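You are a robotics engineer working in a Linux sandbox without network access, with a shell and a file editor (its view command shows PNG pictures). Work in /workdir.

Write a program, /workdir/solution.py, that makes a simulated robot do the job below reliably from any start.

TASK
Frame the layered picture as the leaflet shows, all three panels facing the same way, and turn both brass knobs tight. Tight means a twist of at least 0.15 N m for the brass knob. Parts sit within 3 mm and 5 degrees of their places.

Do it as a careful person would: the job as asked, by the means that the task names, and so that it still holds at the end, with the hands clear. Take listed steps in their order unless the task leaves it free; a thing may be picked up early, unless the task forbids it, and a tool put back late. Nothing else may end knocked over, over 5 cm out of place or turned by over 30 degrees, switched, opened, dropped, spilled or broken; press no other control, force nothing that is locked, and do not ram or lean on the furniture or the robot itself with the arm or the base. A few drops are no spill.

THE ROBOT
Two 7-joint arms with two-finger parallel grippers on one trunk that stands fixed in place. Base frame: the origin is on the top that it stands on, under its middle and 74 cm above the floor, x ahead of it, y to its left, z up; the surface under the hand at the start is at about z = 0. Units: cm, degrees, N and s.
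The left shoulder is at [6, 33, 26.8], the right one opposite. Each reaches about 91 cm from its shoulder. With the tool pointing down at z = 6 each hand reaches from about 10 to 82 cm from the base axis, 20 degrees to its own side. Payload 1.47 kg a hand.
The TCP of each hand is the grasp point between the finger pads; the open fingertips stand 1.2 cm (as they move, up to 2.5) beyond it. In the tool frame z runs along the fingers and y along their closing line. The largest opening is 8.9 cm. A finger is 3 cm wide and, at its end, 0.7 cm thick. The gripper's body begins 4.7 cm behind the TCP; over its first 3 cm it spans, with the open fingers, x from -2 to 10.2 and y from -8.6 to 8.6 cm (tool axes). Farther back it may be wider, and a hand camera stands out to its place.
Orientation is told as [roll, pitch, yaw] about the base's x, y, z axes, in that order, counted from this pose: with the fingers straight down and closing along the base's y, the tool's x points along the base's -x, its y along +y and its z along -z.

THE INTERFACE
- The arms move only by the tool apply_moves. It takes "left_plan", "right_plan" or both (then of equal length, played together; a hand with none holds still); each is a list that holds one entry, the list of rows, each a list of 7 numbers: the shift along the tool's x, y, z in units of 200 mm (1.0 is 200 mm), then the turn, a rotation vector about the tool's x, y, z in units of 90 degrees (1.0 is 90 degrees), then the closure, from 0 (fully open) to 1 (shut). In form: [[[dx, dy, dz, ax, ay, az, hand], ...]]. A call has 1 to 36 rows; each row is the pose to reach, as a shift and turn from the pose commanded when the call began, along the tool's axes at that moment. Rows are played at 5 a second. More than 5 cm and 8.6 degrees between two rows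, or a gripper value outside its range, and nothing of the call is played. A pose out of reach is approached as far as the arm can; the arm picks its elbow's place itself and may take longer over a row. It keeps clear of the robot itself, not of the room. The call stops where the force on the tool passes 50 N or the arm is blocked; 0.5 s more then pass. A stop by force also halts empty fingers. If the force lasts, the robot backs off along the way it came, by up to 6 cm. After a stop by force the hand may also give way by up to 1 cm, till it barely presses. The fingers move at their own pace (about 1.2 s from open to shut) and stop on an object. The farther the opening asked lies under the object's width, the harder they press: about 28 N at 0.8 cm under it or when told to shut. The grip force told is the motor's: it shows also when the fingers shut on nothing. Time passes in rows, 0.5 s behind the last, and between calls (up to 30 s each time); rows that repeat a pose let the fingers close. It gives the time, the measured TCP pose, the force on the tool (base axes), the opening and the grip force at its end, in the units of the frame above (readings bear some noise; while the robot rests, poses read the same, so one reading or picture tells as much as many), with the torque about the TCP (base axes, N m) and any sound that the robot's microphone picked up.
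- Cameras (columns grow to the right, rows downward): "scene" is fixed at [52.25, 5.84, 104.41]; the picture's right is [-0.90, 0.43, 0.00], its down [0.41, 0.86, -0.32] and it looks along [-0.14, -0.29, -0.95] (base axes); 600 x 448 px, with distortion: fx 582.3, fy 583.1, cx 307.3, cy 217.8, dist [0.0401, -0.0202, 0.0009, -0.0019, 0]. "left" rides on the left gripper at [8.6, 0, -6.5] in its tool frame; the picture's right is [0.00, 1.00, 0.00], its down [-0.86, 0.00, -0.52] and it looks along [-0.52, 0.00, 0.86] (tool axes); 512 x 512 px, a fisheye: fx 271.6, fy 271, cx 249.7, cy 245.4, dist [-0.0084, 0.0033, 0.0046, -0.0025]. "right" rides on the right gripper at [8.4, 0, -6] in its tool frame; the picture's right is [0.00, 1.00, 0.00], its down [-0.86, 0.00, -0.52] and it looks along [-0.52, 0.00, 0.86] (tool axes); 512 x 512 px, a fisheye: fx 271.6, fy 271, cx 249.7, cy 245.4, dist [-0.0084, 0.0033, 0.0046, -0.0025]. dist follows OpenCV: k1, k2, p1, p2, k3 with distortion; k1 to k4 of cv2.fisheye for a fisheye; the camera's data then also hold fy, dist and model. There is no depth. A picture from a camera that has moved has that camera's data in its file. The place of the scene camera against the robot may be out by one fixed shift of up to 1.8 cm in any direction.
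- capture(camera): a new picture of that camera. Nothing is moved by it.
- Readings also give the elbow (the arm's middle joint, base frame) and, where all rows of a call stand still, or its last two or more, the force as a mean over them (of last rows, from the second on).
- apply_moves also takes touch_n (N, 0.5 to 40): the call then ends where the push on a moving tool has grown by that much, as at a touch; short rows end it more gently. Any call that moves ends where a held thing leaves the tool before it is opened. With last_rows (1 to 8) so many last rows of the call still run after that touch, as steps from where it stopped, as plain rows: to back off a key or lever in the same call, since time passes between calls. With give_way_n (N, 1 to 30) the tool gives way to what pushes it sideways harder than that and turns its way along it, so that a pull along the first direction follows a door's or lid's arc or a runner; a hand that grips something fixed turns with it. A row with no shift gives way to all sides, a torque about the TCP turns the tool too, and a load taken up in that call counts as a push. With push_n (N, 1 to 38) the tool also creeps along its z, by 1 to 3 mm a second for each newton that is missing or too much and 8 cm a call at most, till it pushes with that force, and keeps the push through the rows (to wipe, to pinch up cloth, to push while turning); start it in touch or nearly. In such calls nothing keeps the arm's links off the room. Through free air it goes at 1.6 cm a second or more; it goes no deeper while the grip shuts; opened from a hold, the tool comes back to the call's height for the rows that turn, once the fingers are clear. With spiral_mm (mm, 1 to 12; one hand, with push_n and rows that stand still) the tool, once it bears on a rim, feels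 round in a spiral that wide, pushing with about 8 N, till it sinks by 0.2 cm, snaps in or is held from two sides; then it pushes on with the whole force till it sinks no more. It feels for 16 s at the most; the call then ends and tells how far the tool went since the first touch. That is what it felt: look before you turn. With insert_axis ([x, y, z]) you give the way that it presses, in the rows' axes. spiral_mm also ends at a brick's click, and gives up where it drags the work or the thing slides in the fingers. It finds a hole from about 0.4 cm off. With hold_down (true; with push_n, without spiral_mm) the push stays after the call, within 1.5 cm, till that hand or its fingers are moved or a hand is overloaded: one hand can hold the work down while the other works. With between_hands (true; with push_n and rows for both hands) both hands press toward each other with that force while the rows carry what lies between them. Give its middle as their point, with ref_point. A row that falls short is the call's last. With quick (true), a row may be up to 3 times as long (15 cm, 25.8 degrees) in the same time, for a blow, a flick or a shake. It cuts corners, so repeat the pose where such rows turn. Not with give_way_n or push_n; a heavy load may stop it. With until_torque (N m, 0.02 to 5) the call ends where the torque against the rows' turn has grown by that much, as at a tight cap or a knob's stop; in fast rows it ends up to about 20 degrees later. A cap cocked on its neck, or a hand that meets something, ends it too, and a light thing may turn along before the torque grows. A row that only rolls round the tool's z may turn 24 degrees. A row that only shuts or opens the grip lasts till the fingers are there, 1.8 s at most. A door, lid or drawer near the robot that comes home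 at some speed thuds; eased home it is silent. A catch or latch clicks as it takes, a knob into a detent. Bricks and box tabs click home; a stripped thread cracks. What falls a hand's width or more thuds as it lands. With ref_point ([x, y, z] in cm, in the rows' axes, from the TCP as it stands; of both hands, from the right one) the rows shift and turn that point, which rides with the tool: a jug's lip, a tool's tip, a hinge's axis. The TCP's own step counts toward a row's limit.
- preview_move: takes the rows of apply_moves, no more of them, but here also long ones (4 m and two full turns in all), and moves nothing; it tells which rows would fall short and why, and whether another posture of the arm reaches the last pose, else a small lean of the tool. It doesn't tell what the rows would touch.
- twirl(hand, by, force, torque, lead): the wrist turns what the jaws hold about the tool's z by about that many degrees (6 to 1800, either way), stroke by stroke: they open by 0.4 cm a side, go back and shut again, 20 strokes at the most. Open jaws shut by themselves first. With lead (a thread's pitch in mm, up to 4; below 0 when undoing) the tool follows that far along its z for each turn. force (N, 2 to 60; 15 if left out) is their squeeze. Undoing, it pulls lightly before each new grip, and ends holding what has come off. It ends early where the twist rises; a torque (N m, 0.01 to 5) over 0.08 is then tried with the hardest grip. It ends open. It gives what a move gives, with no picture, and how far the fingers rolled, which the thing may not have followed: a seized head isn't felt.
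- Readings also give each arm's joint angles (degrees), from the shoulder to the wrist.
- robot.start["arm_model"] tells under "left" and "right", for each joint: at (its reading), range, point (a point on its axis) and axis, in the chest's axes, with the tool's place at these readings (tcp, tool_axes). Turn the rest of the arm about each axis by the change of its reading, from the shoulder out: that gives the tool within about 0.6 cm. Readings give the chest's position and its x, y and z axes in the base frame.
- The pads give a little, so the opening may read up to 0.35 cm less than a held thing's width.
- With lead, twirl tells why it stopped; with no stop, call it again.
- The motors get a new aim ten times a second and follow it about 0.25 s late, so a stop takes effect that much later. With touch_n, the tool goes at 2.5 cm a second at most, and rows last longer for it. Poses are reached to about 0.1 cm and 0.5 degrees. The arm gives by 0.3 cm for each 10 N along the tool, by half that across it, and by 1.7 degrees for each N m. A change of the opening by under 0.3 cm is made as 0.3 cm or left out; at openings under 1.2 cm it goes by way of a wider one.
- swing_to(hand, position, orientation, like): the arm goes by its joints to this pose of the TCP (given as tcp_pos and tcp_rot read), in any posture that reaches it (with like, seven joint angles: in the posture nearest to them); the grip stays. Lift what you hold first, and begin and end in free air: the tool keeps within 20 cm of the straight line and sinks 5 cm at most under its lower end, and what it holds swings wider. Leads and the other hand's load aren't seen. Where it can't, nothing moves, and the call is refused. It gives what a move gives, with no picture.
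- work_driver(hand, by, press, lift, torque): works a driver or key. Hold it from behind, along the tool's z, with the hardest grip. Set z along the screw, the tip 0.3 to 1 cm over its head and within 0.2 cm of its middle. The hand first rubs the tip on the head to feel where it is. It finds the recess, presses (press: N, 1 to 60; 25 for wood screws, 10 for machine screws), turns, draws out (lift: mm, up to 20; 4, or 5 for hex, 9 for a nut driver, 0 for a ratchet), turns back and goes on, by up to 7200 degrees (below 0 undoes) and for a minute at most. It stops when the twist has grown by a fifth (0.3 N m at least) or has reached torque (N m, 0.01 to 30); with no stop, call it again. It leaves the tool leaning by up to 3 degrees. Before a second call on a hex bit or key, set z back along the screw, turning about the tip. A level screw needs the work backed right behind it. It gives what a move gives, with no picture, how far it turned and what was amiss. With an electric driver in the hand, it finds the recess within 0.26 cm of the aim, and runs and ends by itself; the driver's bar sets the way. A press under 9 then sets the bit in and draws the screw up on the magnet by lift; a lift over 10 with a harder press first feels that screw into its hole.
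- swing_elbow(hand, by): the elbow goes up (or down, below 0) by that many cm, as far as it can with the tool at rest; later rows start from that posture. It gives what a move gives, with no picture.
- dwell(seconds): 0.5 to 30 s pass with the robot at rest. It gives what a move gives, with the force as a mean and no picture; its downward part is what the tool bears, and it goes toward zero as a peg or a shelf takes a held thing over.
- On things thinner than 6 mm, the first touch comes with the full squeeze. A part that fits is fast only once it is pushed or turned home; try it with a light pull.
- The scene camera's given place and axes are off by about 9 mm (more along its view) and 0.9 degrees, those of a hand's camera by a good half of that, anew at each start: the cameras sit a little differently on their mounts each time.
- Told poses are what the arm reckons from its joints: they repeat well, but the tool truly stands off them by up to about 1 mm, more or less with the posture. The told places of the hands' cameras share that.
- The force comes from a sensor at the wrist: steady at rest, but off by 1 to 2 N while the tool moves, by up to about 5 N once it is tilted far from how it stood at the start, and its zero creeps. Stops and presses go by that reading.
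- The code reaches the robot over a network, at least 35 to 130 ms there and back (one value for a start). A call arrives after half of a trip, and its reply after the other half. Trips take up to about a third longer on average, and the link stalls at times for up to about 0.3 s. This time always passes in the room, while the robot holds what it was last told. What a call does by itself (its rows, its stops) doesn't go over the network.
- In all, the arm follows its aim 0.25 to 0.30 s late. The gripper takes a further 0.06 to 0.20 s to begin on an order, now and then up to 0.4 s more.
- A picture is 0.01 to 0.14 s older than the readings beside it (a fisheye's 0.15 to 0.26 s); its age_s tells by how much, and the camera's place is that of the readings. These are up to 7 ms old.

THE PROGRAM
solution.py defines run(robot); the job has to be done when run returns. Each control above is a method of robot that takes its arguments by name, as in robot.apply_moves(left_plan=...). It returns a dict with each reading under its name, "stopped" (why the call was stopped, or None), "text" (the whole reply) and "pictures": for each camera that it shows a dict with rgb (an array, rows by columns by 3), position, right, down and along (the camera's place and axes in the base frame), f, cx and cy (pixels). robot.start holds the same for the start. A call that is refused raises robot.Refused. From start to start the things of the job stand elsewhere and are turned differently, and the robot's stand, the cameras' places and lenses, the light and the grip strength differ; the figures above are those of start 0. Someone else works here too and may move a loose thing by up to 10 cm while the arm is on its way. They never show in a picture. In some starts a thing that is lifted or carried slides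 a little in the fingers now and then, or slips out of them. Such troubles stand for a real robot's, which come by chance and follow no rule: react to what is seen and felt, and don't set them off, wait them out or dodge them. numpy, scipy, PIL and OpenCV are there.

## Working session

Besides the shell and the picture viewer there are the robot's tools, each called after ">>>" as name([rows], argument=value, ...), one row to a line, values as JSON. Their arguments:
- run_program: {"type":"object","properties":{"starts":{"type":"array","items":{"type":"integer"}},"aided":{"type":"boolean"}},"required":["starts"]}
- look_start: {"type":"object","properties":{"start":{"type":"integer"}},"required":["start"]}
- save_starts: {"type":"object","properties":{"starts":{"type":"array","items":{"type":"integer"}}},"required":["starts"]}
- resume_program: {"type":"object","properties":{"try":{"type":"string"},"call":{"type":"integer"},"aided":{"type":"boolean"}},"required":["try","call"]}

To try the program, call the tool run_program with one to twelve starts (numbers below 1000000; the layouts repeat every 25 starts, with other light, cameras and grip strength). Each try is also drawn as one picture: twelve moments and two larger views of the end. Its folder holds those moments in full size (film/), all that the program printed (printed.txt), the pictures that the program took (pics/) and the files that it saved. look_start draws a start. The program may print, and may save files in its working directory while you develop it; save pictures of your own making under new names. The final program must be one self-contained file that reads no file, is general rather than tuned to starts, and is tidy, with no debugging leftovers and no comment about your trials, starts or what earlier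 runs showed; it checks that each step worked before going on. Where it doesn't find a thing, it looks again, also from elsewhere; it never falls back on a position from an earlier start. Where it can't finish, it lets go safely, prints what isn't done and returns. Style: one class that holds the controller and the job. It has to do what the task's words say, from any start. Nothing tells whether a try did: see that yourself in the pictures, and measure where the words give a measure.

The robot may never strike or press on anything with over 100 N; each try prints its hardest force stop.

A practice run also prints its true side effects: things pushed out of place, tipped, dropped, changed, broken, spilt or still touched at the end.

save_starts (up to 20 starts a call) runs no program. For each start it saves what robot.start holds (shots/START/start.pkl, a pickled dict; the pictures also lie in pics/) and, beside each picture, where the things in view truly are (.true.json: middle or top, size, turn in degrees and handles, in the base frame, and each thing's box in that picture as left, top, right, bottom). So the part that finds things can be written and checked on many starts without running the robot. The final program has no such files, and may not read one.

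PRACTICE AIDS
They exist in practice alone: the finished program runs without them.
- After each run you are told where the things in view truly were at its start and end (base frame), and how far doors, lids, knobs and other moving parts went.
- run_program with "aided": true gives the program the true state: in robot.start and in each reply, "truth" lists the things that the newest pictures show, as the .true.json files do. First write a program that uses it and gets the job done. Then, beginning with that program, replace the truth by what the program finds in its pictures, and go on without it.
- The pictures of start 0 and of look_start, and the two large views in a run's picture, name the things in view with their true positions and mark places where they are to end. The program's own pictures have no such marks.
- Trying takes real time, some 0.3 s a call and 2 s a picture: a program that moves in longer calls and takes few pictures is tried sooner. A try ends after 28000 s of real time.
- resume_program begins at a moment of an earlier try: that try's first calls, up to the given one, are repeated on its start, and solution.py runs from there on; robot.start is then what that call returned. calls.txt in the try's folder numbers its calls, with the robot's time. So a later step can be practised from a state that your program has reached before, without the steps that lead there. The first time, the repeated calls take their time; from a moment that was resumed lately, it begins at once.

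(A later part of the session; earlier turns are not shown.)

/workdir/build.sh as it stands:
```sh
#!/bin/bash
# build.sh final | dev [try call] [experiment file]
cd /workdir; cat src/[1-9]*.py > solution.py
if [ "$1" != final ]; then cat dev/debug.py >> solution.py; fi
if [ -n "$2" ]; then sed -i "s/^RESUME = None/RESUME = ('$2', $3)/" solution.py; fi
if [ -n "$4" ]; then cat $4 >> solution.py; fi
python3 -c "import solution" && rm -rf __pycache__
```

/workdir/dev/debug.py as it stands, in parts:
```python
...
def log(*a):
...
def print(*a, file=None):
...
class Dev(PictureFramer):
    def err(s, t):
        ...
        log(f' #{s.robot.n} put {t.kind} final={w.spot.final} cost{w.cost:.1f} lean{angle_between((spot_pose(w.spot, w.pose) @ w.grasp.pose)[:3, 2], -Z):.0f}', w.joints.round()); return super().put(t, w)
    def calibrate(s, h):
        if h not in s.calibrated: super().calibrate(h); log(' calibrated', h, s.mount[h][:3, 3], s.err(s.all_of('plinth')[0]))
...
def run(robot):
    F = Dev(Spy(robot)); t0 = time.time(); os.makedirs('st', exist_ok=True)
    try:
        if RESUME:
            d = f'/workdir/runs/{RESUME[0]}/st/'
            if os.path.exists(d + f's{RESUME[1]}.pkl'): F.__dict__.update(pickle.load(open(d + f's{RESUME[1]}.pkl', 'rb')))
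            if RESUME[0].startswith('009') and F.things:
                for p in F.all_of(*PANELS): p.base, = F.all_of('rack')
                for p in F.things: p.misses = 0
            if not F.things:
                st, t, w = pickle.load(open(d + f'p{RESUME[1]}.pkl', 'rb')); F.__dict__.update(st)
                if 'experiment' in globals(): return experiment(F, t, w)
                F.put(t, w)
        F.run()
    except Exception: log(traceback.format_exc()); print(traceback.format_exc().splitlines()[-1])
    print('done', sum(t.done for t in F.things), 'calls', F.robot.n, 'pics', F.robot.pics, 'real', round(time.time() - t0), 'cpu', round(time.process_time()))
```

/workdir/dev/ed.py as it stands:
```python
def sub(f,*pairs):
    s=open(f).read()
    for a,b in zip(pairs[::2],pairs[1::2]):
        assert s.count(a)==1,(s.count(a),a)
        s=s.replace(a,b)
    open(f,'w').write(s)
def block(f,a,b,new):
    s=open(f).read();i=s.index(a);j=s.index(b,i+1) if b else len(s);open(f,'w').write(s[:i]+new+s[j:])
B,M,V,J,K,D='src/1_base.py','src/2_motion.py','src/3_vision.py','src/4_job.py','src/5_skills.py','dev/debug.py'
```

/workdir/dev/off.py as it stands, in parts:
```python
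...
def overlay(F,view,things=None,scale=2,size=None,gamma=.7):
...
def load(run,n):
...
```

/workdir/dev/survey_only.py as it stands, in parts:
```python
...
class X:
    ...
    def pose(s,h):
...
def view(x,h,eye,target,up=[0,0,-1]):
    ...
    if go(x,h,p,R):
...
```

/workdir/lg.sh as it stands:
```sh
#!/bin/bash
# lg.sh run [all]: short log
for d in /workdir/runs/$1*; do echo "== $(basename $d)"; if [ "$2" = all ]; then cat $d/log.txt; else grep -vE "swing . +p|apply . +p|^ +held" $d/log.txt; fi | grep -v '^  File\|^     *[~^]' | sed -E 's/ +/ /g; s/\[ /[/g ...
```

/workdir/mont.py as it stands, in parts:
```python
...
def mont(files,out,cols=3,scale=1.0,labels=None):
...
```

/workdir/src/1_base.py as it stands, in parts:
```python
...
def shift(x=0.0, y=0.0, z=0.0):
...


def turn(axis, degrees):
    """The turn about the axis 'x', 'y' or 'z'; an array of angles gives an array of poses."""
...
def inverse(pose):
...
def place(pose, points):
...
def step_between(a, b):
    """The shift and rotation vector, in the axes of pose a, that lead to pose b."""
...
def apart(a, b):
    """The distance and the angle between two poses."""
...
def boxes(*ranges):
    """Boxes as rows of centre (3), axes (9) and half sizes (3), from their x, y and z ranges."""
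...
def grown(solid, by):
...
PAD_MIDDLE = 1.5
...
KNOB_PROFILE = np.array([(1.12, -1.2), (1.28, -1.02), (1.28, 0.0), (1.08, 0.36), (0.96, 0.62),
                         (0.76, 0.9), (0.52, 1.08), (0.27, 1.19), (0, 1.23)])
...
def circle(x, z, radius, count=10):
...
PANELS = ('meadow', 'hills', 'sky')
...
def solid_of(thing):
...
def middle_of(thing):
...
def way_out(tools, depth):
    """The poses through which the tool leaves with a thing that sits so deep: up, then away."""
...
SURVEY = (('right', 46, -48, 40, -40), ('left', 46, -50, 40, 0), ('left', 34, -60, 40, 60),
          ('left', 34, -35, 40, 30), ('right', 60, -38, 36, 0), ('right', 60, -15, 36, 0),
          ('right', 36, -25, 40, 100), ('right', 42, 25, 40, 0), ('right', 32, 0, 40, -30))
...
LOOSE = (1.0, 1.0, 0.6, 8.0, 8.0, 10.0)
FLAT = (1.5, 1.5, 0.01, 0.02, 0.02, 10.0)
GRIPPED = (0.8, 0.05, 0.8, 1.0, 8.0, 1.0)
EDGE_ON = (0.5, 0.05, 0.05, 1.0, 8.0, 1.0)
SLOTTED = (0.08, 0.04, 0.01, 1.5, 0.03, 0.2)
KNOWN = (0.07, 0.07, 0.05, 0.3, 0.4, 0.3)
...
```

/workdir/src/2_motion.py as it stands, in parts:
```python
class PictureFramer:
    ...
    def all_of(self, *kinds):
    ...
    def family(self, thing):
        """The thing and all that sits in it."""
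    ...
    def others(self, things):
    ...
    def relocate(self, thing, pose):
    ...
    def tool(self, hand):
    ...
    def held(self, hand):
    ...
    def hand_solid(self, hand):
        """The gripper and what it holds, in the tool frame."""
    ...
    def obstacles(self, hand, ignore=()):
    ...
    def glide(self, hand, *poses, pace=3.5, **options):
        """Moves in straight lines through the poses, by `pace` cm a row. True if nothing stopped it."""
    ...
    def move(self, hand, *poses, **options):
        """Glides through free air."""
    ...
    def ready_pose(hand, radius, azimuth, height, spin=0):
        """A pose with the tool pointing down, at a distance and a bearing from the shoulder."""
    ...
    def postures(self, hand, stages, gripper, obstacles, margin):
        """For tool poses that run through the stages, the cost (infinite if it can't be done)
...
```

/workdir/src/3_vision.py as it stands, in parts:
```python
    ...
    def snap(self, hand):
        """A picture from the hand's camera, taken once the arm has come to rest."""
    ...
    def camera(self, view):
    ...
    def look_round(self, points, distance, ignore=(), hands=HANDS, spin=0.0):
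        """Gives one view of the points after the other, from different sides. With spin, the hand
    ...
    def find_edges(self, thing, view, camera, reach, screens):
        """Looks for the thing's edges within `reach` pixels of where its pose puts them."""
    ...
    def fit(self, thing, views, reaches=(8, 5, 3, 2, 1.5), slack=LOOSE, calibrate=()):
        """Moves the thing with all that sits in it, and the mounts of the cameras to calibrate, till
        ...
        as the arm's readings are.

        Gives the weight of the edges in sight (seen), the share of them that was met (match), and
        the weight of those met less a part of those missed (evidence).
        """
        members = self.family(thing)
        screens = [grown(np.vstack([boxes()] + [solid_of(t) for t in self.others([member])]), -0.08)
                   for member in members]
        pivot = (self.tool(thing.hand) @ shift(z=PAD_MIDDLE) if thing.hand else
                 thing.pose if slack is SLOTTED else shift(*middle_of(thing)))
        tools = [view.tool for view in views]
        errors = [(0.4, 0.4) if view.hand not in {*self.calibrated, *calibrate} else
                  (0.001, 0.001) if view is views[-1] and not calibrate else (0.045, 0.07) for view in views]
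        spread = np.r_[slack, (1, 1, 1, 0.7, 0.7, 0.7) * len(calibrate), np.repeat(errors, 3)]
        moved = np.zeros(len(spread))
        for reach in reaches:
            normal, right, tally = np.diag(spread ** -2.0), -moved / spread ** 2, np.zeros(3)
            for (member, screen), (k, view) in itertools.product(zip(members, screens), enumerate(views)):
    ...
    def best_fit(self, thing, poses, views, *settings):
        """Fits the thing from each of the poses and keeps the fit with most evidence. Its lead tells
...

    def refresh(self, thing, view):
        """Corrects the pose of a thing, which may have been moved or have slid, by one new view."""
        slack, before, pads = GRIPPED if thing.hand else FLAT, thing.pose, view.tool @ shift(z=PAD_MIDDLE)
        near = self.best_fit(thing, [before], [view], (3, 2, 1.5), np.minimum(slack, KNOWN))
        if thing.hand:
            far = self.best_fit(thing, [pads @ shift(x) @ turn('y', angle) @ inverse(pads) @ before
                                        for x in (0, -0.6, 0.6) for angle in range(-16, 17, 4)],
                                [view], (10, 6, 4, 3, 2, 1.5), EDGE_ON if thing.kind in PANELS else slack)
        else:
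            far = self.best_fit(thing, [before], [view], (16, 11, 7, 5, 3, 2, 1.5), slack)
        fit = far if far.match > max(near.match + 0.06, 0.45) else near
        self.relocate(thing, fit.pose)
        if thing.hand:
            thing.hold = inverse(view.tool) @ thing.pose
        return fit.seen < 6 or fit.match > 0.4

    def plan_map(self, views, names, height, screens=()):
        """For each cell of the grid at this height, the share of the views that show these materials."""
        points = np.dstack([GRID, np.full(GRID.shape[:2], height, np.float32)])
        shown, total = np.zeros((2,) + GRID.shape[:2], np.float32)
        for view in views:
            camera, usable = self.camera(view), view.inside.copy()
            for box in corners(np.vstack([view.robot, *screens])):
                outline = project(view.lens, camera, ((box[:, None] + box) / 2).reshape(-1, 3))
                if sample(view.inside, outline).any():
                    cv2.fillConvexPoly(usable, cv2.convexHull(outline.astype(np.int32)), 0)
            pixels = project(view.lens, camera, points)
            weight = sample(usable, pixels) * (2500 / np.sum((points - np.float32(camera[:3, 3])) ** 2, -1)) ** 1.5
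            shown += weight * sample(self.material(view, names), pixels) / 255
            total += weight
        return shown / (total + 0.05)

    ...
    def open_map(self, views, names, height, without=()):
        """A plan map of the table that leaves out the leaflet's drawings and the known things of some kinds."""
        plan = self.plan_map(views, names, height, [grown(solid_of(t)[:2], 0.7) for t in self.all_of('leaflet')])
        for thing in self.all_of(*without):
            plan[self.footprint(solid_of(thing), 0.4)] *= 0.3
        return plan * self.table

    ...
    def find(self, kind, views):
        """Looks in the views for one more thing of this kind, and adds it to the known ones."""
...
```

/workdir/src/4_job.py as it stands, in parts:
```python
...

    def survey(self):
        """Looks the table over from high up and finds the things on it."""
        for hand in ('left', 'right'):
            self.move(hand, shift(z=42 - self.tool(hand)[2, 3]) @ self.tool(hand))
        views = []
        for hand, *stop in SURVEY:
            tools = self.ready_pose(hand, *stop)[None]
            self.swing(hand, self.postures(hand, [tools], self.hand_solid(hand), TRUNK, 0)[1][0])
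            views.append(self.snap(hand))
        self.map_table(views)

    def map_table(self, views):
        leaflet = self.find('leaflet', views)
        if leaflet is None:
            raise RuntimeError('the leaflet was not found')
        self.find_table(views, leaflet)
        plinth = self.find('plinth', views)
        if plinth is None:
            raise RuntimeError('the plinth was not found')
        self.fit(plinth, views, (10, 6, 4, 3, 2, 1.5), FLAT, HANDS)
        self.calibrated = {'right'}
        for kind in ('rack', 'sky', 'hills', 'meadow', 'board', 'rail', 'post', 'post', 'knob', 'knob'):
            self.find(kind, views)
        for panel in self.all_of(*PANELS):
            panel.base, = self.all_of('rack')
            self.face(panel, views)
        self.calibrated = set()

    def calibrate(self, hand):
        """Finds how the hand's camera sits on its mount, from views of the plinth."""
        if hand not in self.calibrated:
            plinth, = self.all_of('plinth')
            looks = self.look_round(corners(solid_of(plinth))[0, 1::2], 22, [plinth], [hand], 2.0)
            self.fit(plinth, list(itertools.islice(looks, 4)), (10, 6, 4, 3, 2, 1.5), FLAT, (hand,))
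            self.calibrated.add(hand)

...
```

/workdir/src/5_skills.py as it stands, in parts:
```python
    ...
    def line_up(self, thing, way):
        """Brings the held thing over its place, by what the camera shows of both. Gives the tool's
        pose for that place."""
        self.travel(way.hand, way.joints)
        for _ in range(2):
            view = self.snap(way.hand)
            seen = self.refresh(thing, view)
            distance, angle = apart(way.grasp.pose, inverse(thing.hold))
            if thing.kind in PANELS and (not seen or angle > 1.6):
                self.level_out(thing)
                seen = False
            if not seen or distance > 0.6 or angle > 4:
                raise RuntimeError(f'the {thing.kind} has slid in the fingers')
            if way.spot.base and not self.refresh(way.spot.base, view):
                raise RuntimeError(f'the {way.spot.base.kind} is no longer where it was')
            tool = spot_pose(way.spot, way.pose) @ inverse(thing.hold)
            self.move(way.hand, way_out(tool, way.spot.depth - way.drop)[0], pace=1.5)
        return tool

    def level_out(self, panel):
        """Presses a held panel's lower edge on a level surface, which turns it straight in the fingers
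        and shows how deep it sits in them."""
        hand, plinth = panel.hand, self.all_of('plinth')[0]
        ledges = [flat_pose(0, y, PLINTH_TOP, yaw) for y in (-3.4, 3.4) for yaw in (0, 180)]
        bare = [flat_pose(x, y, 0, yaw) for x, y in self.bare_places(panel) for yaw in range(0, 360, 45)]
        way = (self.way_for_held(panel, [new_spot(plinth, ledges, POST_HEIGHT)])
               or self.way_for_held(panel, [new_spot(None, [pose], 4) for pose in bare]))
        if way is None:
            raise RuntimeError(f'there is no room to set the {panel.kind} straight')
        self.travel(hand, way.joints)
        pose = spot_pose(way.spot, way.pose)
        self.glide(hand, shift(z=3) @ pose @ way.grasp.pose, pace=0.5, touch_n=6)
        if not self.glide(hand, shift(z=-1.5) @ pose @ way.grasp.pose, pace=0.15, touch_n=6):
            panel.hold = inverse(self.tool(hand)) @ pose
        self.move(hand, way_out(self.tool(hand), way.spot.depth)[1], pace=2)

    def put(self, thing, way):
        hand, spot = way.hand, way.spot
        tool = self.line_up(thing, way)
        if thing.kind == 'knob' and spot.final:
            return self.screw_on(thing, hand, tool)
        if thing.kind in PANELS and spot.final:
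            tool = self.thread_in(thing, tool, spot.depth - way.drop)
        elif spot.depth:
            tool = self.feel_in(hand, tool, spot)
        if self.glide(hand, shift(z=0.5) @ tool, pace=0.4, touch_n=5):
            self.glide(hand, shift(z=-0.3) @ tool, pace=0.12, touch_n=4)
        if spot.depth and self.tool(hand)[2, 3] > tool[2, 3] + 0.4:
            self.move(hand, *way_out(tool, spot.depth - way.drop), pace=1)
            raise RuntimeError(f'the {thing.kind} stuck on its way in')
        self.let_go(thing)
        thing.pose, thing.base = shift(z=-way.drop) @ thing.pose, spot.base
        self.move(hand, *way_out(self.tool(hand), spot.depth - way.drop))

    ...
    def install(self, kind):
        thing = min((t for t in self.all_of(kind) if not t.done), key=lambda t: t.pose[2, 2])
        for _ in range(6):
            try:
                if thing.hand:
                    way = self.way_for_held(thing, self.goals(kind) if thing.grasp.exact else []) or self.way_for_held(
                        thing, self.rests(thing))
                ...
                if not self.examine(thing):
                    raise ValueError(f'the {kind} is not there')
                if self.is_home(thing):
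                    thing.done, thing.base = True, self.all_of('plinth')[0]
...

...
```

```bash
cd /workdir && ./lg.sh 015 all | sed -n '/#356/,/#366/p'; cat > t3.py <<'E'
exec(open('dev/off.py').read())
ims=[]
for run,n in [('015',n) for n in (166,199,213,258,293)]:
    F,v=load(run,n)
    t,=F.held('right');b=t.pose;pivot=v.tool@shift(z=1.5);t0=time.time();out=[]
    for a in range(-16,17,4):
      for x in (0,.6,-.6):
        t.pose=pivot@shift(x)@turn('y',a)@inverse(pivot)@b
        f=F.fit(t,[v],(10,6,4,3,2,1.5),EDGE_ON)
        out.append((round(f.evidence,1),round(f.match,2),a,x,step_between(pivot,t.pose@inverse(b)@pivot),place(t.pose,(0,0,2.7)),f.pose))
    out.sort(key=lambda o:-o[0]);print(run,n,time.time()-t0,place(inverse(b),F.camera(v)[:3,3]))
    for o in out[:3]: print(*o[:-1])
    t.pose=b;f=F.fit(t,[v],(3,2,1.5),KNOWN);print('near',f.evidence,f.match)
    ims.append(overlay(F,v,[t],2.2)[0:800,400:700])
mont(ims,'v/a.png',5,1,['']*5)
E
python3 t3.py
```

```text
 #356 t573 apply r {'touch_n': 5} p[25.61 5.36 3.85] F[0.6 0.4 0.6] w3.92 
 #357 t574 apply r p[25.61 5.36 3.85] F[0. 0. 0.6] w2.48 
 #358 t576 apply r {'touch_n': 12} p[25.58 5.33 4.58] F[0.3 0.2 0.] w2.48 
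 held err[-0.06 -0.06 0.17] tilt 0.0/0
 #359 t577 apply r p[25.56 5.4 10.44] F[0. 0.1 -0.2] w2.48 
 held err[-0.08 -0.09 0.13] tilt 0.0/0
 #359 put knob final=True cost0.8 lean0 [-5. -6. 17. 119. 2. 67. -89.]
 #360 t579 swing r p[48.48 -19.1 23.97] F[0.1 -0.8 0.4] w0.0 STOP stopped: the held thing left the tool heard=thud
!! the knob slipped out of the fingers
 #361 t581 swing r p[41.92 -21.74 28.32] F[-0.1 0.3 0.7] w0.0 
 #364 t584 swing r p[48.83 -30.97 29.45] F[0.1 0.3 0.7] w0.0 
 #366 examine knob False m0.11 lead0.8 [48.25 -19.61 22.31] err[3.45 -3.51 21.11] tilt 89.7/90
015 166 0.2907872200012207 [12.26 -0.38 11.13]
22.1 0.72 8 0 [-0.07  0.01 -0.03  0.39 -0.15  0.32] [ 39.98 -26.14  22.81]
22.0 0.72 0 -0.6 [-0.08  0.01 -0.02  0.39 -0.13  0.32] [ 39.97 -26.14  22.8 ]
21.9 0.72 0 0 [-0.08  0.01 -0.01  0.39 -0.12  0.32] [ 39.97 -26.14  22.8 ]
near 21.411153239725717 0.7147140760670243
015 199 0.251694917678833 [-13.06   0.41  13.56]
16.4 0.69 8 0.6 [0.5  0.07 0.   0.5  9.12 0.45] [ 38.56 -24.78  22.31]
15.4 0.67 12 0.6 [ 0.67  0.07  0.03  0.46 11.49  0.5 ] [ 38.22 -24.84  22.16]
15.3 0.63 0 0 [-0.07  0.06 -0.05  0.5   0.14  0.26] [ 39.77 -24.56  22.87]
near 4.297812202505766 0.42699124003330935
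015 213 0.3368093967437744 [-13.55   0.22  12.71]
12.8 0.6 12 0 [ 0.28  0.01  0.02  0.41 12.14  0.27] [ 38.38 -24.85  22.19]
12.7 0.6 16 0 [ 0.28  0.01  0.02  0.38 12.15  0.26] [ 38.37 -24.85  22.19]
12.1 0.58 16 0.6 [ 0.53  0.02  0.03  0.31 14.85  0.21] [ 37.9  -24.92  22.04]
near 2.454128041390172 0.38864389101514013
015 258 0.3343532085418701 [-14.36   0.24  12.29]
10.4 0.55 -4 0 [ 0.22 -0.01 -0.01 -0.07 -0.85 -0.23] [ 39.51 -24.59  22.68]
10.3 0.55 0 0 [ 0.22 -0.   -0.01 -0.1  -0.84 -0.27] [ 39.51 -24.59  22.68]
7.8 0.51 12 0.6 [ 1.02 -0.03  0.04  0.36 11.08  0.48] [ 37.85 -24.98  21.76]
near 7.142316428666309 0.48289866853498586
015 293 0.437366247177124 [10.9 -0.4 17.4]
21.3 0.65 0 -0.6 [-0.04  0.08  0.01  0.32  0.14  0.2 ] [ 39.38 -23.23  22.67]
21.2 0.65 0 0 [-0.04  0.08  0.    0.32  0.14  0.2 ] [ 39.39 -23.23  22.68]
19.6 0.63 4 -0.6 [-0.04  0.08 -0.02  0.33  0.07  0.18] [ 39.38 -23.23  22.7 ]
near 6.010647471402498 0.4299630546493778
```

View /workdir/v/a.png

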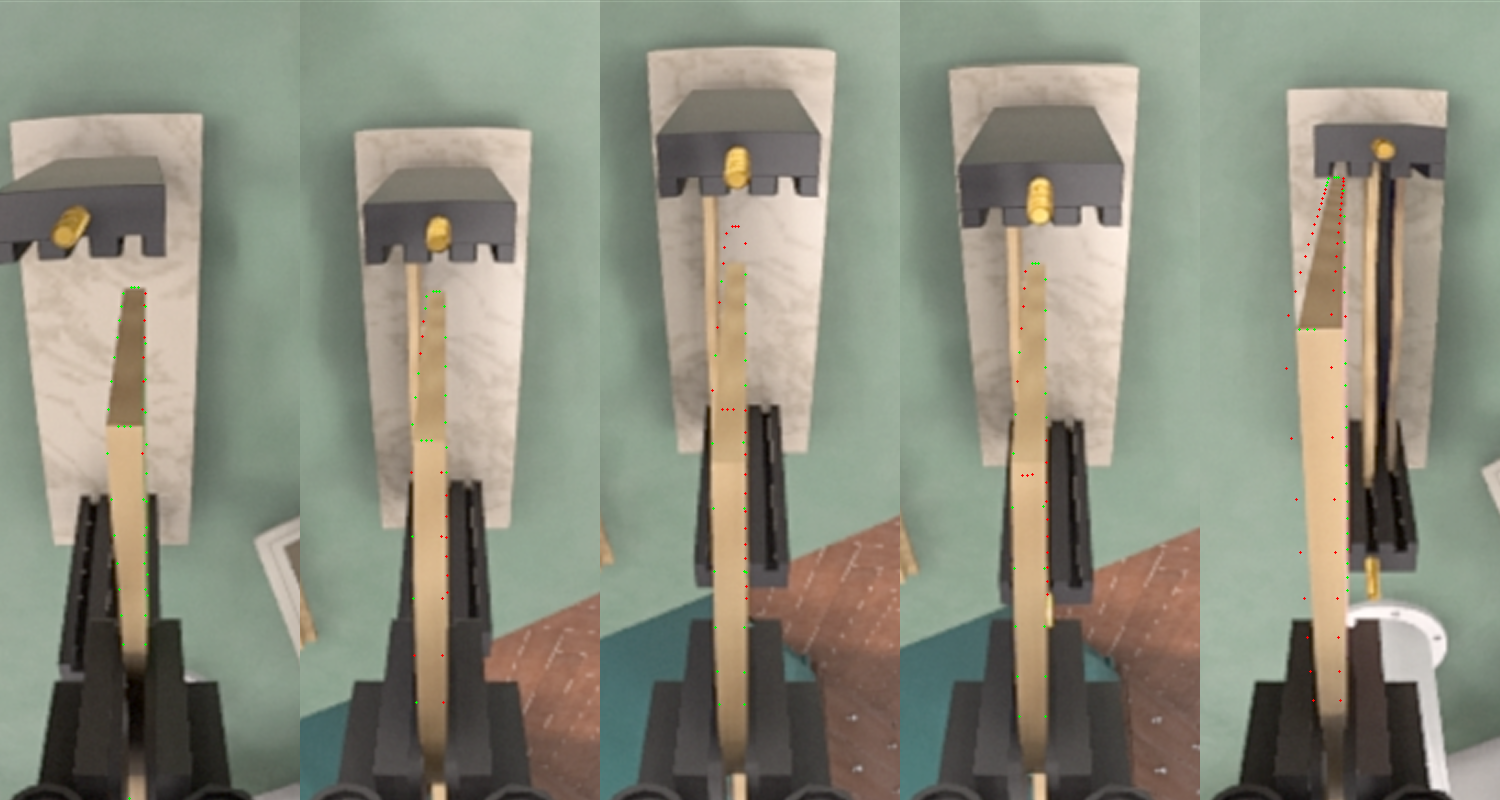

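```bash
cd /workdir && python3 - <<'E'
exec(open('/workdir/dev/ed.py').read())
block(V,"    def refresh(self, thing, view):","    def plan_map(",'''    def refresh(self, thing, view):
        """Corrects the pose of a thing, which may have been moved or have slid, by one new view.
        False if the view shows that it isn't there."""
        before, pads = thing.pose, view.tool @ shift(z=PAD_MIDDLE)
        if not thing.hand:
            slack, starts, reaches = FLAT, [before], (16, 11, 7, 5, 3, 2, 1.5)
        elif thing.kind in PANELS:
            slack, starts, reaches = EDGE_ON, [before @ shift(x) for x in np.arange(-1.5, 1.6, 0.25)], (8, 5, 3, 2, 1.5)
        else:
            slack, reaches = GRIPPED, (10, 6, 4, 3, 2, 1.5)
            starts = [pads @ shift(x, 0, z) @ turn('y', angle) @ inverse(pads) @ before
                      for x in (0, -0.7, 0.7) for z in (0, 0.7) for angle in range(-15, 16, 5)]
        near = self.best_fit(thing, [before], [view], reaches[-4 if thing.hand else -3:], np.minimum(slack, KNOWN))
        far = self.best_fit(thing, starts, [view], reaches, slack)
        fit = far if far.match > max(near.match + 0.06, 0.45) else near
        self.relocate(thing, fit.pose)
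        if thing.hand:
            thing.hold = inverse(view.tool) @ thing.pose
        return fit.seen < 6 or fit.match > 0.4

''')
sub(B,"EDGE_ON = (0.5, 0.05, 0.05, 1.0, 8.0, 1.0)","EDGE_ON = (0.5, 0.08, 0.01, 1.0, 0.05, 1.0)")
sub(V,'''        pivot = (self.tool(thing.hand) @ shift(z=PAD_MIDDLE) if thing.hand else
                 thing.pose if slack is SLOTTED else shift(*middle_of(thing)))''','''        pivot = (thing.pose if thing.kind in PANELS and slack is not LOOSE else
                 self.tool(thing.hand) @ shift(z=PAD_MIDDLE) if thing.hand else shift(*middle_of(thing)))''',
'''        plan = self.plan_map(views, names, height, [grown(solid_of(t)[:2], 0.7) for t in self.all_of('leaflet')])
''','''        screens = [solid_of(t)[:2] for t in self.all_of('leaflet')] + [solid_of(t) for t in self.things if t.done]
        plan = self.plan_map(views, names, height, [grown(solid, 0.7) for solid in screens])
''',"leaves out the leaflet's drawings and the known","leaves out the leaflet, the frame and the known")
sub(K,'''            if thing.kind in PANELS and (not seen or angle > 1.6):
                self.level_out(thing)
                seen = False
            if not seen or distance > 0.6 or angle > 4:''','''            if not seen or distance > (0.22 if thing.kind in PANELS else 0.7) or angle > 4:''')
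block(K,"        self.glide(hand, shift(z=3) @ pose @ way.grasp.pose","    def put(",'''        self.glide(hand, shift(z=1.5) @ pose @ way.grasp.pose, pace=0.5, touch_n=12)
        if not self.glide(hand, shift(z=-1.5) @ pose @ way.grasp.pose, pace=0.12, touch_n=14):
            panel.hold, panel.pose = inverse(self.tool(hand)) @ pose, pose
            self.refresh(panel, self.snap(hand))
        self.move(hand, way_out(self.tool(hand), way.spot.depth)[1], pace=2)

''')
block(J,"    def survey(self):","    def map_table",'''    def survey(self):
        """Looks the table over from high up and finds the things on it."""
        for hand in ('left', 'right'):
            self.move(hand, shift(z=42 - self.tool(hand)[2, 3]) @ self.tool(hand))
        self.map_table(list(self.overview(self.swing)))

    def overview(self, go):
        """Gives views of the whole table; `go` takes an arm to a posture."""
        for hand, *stop in SURVEY:
            tools = self.ready_pose(hand, *stop)[None]
            (cost,), (posture,) = self.postures(hand, [tools], self.hand_solid(hand), self.obstacles(hand), 1)
            if cost < np.inf:
                go(hand, posture)
                yield self.snap(hand)

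''')
sub(J,"    def calibrate(self, hand):",'''    def find_again(self, thing, views):
        """Looks in the views for a thing that has left its place. True if it was found."""
        known, self.things = self.things, self.others(self.family(thing))
        found = self.find(thing.kind, views)
        self.things = known
        if found:
            turns = (0, 180) if thing.kind in ('plinth', 'rack') else (0,)
            self.relocate(thing, min(found.pose @ turn('z', turns), key=lambda pose: apart(pose, thing.pose)[1]))
            thing.base = found.base
        return found is not None

    def search(self, thing):
        """Looks for a thing that has left its place: round that place, then all over the table."""
        looks = self.look_round(middle_of(thing) * (1, 1, 0) + circle(0, 2, 10), 32)
        views = []
        for more in (itertools.islice(looks, 2), itertools.islice(looks, 2), self.overview(self.travel)):
            views += more
            if self.find_again(thing, views):
                return
        raise RuntimeError(f'the {thing.kind} was not found')

    def calibrate(self, hand):''')
sub(K,"""                    raise ValueError(f'the {kind} is not there')
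""","""                    self.search(thing)
                    continue
""")
sub(D,"    def calibrate(s, h):","""    def find_again(s, t, views):
        ok = super().find_again(t, views); log(f' #{s.robot.n} find_again {t.kind} {len(views)} {ok}', middle_of(t), s.err(t)); return ok
    def calibrate(s, h):""","            if not F.things:\n                st, t, w","            if F.things and 'experiment' in globals(): return experiment(F)\n            if not F.things:\n                st, t, w")
E
cat > dev/e2.py <<'E'
def experiment(F):
    a,b=sorted(F.all_of('knob'),key=lambda t:t.pose[1,3]);a.pose=shift(z=-.3)@a.pose
    F.run()
E
./build.sh dev 015_start7 344 dev/e2.py
```

```text
(no output)
```

>>> resume_program(try="015_start7", call=344, aided=true)

```text
start 7: the program ran to its end; ended at 606 s after 33 calls; force stops 0; side effects: pic knob1 is still touched; picture: runs/016_start7/film.png
truly, at the start (base frame, cm): picture plinth middle [39.8, -24.7, 1.4], turned 10.0 degrees; frame post middle [16.6, 16.2, 1.8], turned 82.0 degrees; frame post middle [8.9, -9.0, 8.3], turned 165.0 degrees; frame rail middle [32.7, 4.9, 1.6], turned 122.0 degrees; meadow panel middle [63.3, -43.2, 3.7], turned 104.0 degrees; hills panel middle [68.4, -42.0, 5.4], turned 104.0 degrees; sky panel middle [58.3, -44.5, 7.2], turned 104.0 degrees; brass knob middle [24.3, -1.5, 2.0], turned 76.0 degrees; brass knob middle [25.6, 5.4, 2.0], turned 27.0 degrees; leaflet middle [35.6, -57.6, 13.3], turned 135.0 degrees; moulding board middle [22.9, 5.4, 1.3], turned 122.0 degrees
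truly, at the end (base frame, cm): picture plinth middle [39.8, -24.6, 1.4], turned 10.0 degrees; frame post middle [49.9, -22.6, 9.8], turned 10.0 degrees; frame post middle [29.7, -26.4, 9.8], turned -169.0 degrees; frame rail middle [40.2, -26.5, 17.9], turned -170.0 degrees; meadow panel middle [40.1, -26.0, 5.5], turned 11.0 degrees; hills panel middle [39.8, -24.6, 7.2], turned 11.0 degrees; sky panel middle [39.7, -23.0, 13.2], turned 10.0 degrees; brass knob middle [21.2, 4.4, 2.0], turned 75.0 degrees; brass knob middle [49.3, -22.9, 23.6], turned 0.0 degrees; panel rack middle [63.3, -43.2, 1.2], turned 104.0 degrees; leaflet middle [35.6, -57.6, 13.3], turned 135.0 degrees
the knob has slid in the fingers
the knob has slid in the fingers
the knob has slid in the fingers
the knob has slid in the fingers
the plinth is no longer where it was
the plinth is no longer where it was
ValueError: too many attempts
done 6 calls 377 pics 9 real 85 cpu 6
```

```bash
cd /workdir; ./lg.sh 016 | head -120; tail -3 runs/015_start7/calls.txt
```

```text
== 016_start7
#344 INSTALL knob t556
 #350 examine knob True m0.67 lead0.0 [25.63 5.41 2.22] err[0.03 0.01 0.22] tilt 0.0/0
 #350 pick knob right cost0.3 lean0 [65. 3. -3. 135. 0. 42. -31.] grasp [-0. 0. 1.65] [0. 0. -1.]
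 #354 refresh knob True m0.64 seen15 [-0.05 0.05 0. 0. -0. -0.] err[-0.04 -0.01 0.22] tilt 0.0/0
 #356 t577 apply r {'touch_n': 5} p[25.61 5.35 3.89] F[-0.1 0.2 0.4] w3.92 
 #358 t579 apply r {'touch_n': 12} p[25.6 5.34 4.57] F[-0.1 0.1 -0.3] w2.48 
 #359 put knob final=True cost0.8 lean0 [-5. -6. 17. 119. 2. 67. -89.]
 #362 refresh knob True m0.57 seen10 [0.14 0.02 -0.12 0.01 -6.02 -0.01] err[-0.12 -0.08 0.03] tilt 5.9/0
!! the knob has slid in the fingers
 #362 put knob final=True cost0.5 lean6 [-4. -8. 14. 122. 8. 63. -64.]
 #365 refresh knob True m0.63 seen10 [-0.1 0.08 0.12 0.19 10.61 0.06] err[-0.05 0.05 0.15] tilt 10.8/6
!! the knob has slid in the fingers
 #365 put knob final=True cost0.5 lean5 [15. -6. -4. 119. 5. 67. 89.]
 #368 refresh knob True m0.66 seen10 [-0.23 0.04 0.22 0. -10.11 -0.06] err[-0.1 -0.29 0.35] tilt 10.1/5
!! the knob has slid in the fingers
 #368 put knob final=True cost1.1 lean5 [-6. -9. 16. 123. 8. 63. -64.]
 #371 refresh knob True m0.69 seen10 [0.16 0. -0.21 -0.02 5.67 0.01] err[0.03 0.04 0.21] tilt 5.6/5
!! the knob has slid in the fingers
 #371 put knob final=True cost0.6 lean0 [28. -6. -14. 119. -2. 67. -55.]
 #374 refresh knob True m0.62 seen10 [-0.01 0. 0.02 -0. 0.02 0.] err[0.01 0.11 0.18] tilt 0.2/0
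 #374 refresh plinth False m0.27 seen142 [-0.05 0. 0. -0. 0. -0.18] err[-0.09 0.04 0.01] tilt 0.0/0
!! the plinth is no longer where it was
 #374 put knob final=True cost0.5 lean0 [24. -6. -10. 119. -1. 67. -56.]
 #377 refresh knob True m0.62 seen10 [-0.01 0. 0.01 -0. 0.01 0.] err[0.01 0.12 0.19] tilt 0.2/0
 #377 refresh plinth False m0.28 seen142 [-0.01 0. 0. -0. 0. -0.02] err[-0.1 0.04 0.01] tilt 0.0/0
!! the plinth is no longer where it was
Traceback (most recent call last):
ValueError: too many attempts

!! ValueError: too many attempts
!! done 6 calls 377 pics 9 real 85 cpu 6
354 583.8 s swing_to
355 584.9 s dwell
356 585.0 s capture
```

```bash
cd /workdir && sed -n '288,305p' runs/016_start7/calls.txt | tr '\n' ';'; echo; sed -n '288,305p' runs/015_start7/calls.txt | tr '\n' ';'; grep -c REFUSED runs/015_start7/log.txt; ls runs/016_start7/st runs/016_start7/film; python3 - <<'E'
exec(open('dev/off.py').read())
ims=[]
for run,n in (('016',views('016')[0]),('016',362),('015',views('015')[-7])):
    F,v=load(run,n);ims.append(overlay(F,v,None,1.1))
mont(ims,'v/a.png',3,1,['a','b','c'])
E
```

```text
288 481.6 s apply_moves;289 489.0 s apply_moves;290 492.7 s apply_moves;291 494.3 s apply_moves;292 495.3 s apply_moves;293 497.2 s apply_moves;294 499.2 s swing_to;295 500.3 s dwell;296 500.3 s capture;297 502.1 s swing_to;298 503.2 s dwell;299 503.3 s capture;300 505.4 s swing_to;301 506.5 s dwell;302 506.6 s capture;303 508.0 s swing_to;304 509.1 s dwell;305 509.2 s capture;
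288 483.1 s apply_moves;289 490.8 s apply_moves;290 497.1 s apply_moves;291 499.0 s apply_moves;292 500.0 s apply_moves;293 501.9 s apply_moves;294 503.9 s swing_to;295 505.0 s dwell;296 505.1 s capture;297 506.8 s swing_to;298 507.9 s dwell;299 508.0 s capture;300 510.1 s swing_to;301 511.2 s dwell;302 511.3 s capture;303 513.6 s swing_to;304 514.6 s dwell;305 514.7 s capture;10
runs/016_start7/film:
00_205s.png
01_229s.png
02_257s.png
03_272s.png
04_305s.png
05_340s.png
06_378s.png
07_421s.png
08_467s.png
09_493s.png
10_549s.png
11_606s.png

runs/016_start7/st:
p359.pkl
p362.pkl
p365.pkl
p368.pkl
p371.pkl
p374.pkl
s344.pkl
v347.pkl
v350.pkl
v354.pkl
v362.pkl
v365.pkl
v368.pkl
v371.pkl
v374.pkl
v377.pkl
```

View /workdir/v/a.png

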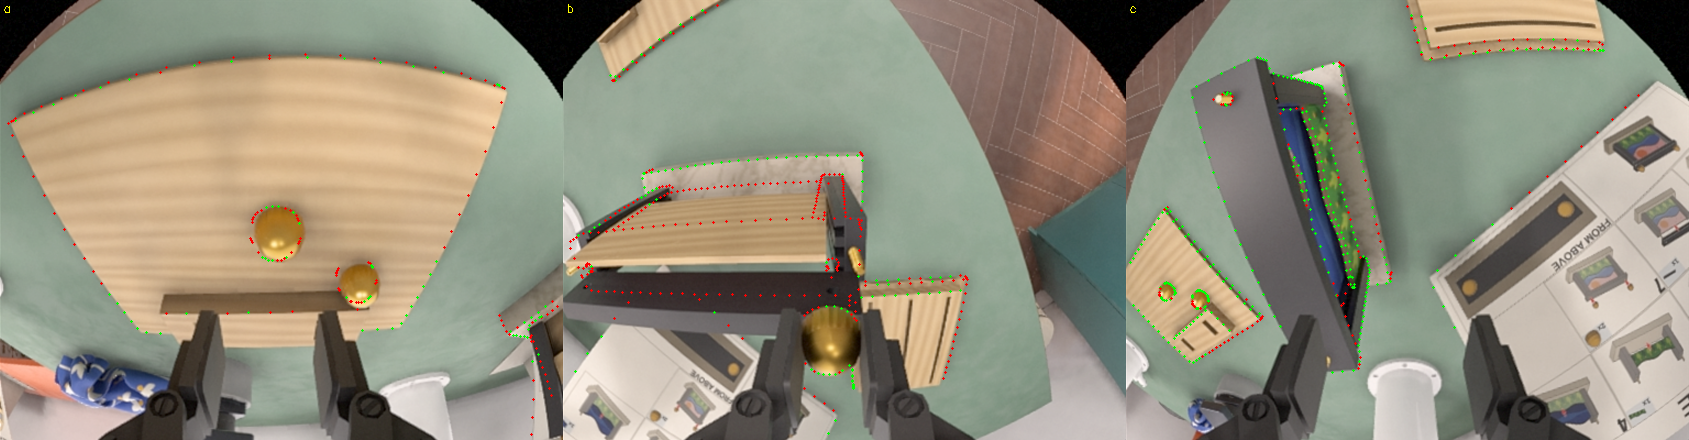

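```bash
cd /workdir && python3 - <<'E'
exec(open('dev/off.py').read())
ims=[]
for run,n in (('015',347),('015',350),('015',354),('016',350),('016',362),('016',374)):
    F,v=load(run,n);t=max(F.all_of('knob'),key=lambda t:t.pose[1,3]+100*bool(t.hand))
    if not t.hand: t.pose=shift(25.6,5.38,2.0)
    else: t.pose=v.tool@inverse(shift(z=.22)@t.grasp.pose)
    ims.append(overlay(F,v,[t],7,(500,500)))
mont(ims,'v/a.png',3,1,['']*6)
E
```

```text
(no output)
```

View /workdir/v/a.png

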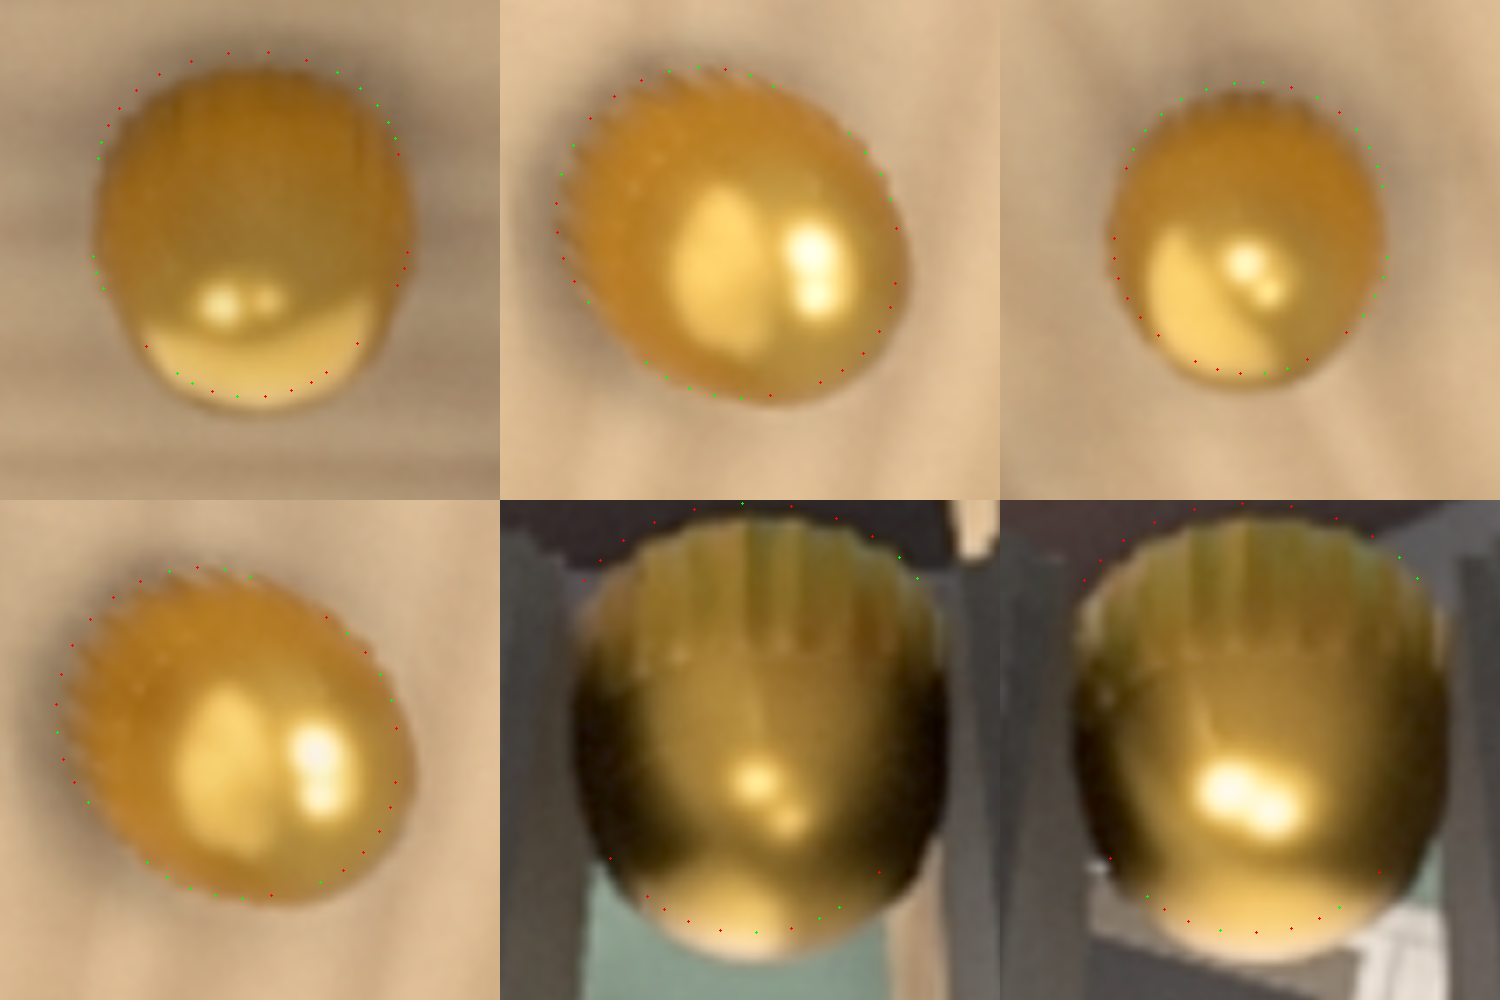

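```bash
cd /workdir && cat > t4.py <<'E'
exec(open('dev/off.py').read())
D=[]
for run,ns in (('015',(347,350,354,312,315,319)),('016',(347,350,354))):
  V=[load(run,n)[1] for n in ns];F=load(run,ns[0])[0]
  for t in F.all_of('knob'):
    t.pose=shift(*t.pose[:2,3],2.0);f=F.fit(t,V,(6,4,3,3),FLAT);print(f.match,t.pose[:3,3],end=' ')
    for v in V:
        e=F.find_edges(t,v,F.camera(v),4,boxes())
        if e is None: continue
        g=np.linalg.norm(e.gain,axis=1);D+=list(np.c_[np.degrees(np.arcsin(-e.gain[:,2]/g)),-e.offset/g,e.strength,g])
    f=F.fit(t,V,(6,4,3,2,1.5));print(f.match,t.pose[:3,3],t.pose[:3,2])
D=np.array(D);D=D[(D[:,2]>.5)&(D[:,3]>11)]
for a in range(-70,70,10):
    m=(D[:,0]>=a)&(D[:,0]<a+10)
    if m.any(): r=np.radians(a+5);print(a+5,m.sum(),np.percentile(D[m,1],[25,50,75]),round((KNOB_PROFILE@(np.cos(r),np.sin(r))).max()+np.median(D[m,1]),2))
E
python3 t4.py
```

```text
0.6180874264003963 [25.56  5.35  2.01] 0.6839244291881502 [25.58  5.34  2.19] [ 0.03 -0.05  1.  ]
0.5951422921189713 [24.22 -1.62  2.  ] 0.7201058363144884 [24.27 -1.57  2.16] [0.11 0.01 0.99]
0.5446804258435444 [25.55  5.31  2.  ] 0.6676072677456849 [25.58  5.34  2.25] [ 0.04 -0.1   0.99]
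0.23037784241593218 [24.13 -1.75  2.  ] 0.23108808101481684 [24.17 -1.7   2.06] [ 0.01 -0.02  1.  ]
-55 4 [-0.03 -0.02 -0.01] 1.61
-45 13 [-0.04 -0.03 -0.01] 1.61
-35 39 [-0.1  -0.06 -0.03] 1.58
-25 50 [-0.07 -0.04 -0.01] 1.55
-15 53 [-0.05 -0.03  0.01] 1.47
-5 56 [-0.03  0.    0.03] 1.37
5 45 [0.   0.03 0.06] 1.31
15 49 [0.01 0.03 0.06] 1.26
25 47 [0.02 0.06 0.11] 1.22
35 38 [0.05 0.14 0.17] 1.28
45 24 [0.02 0.04 0.18] 1.22
55 6 [0.06 0.09 0.23] 1.28
```

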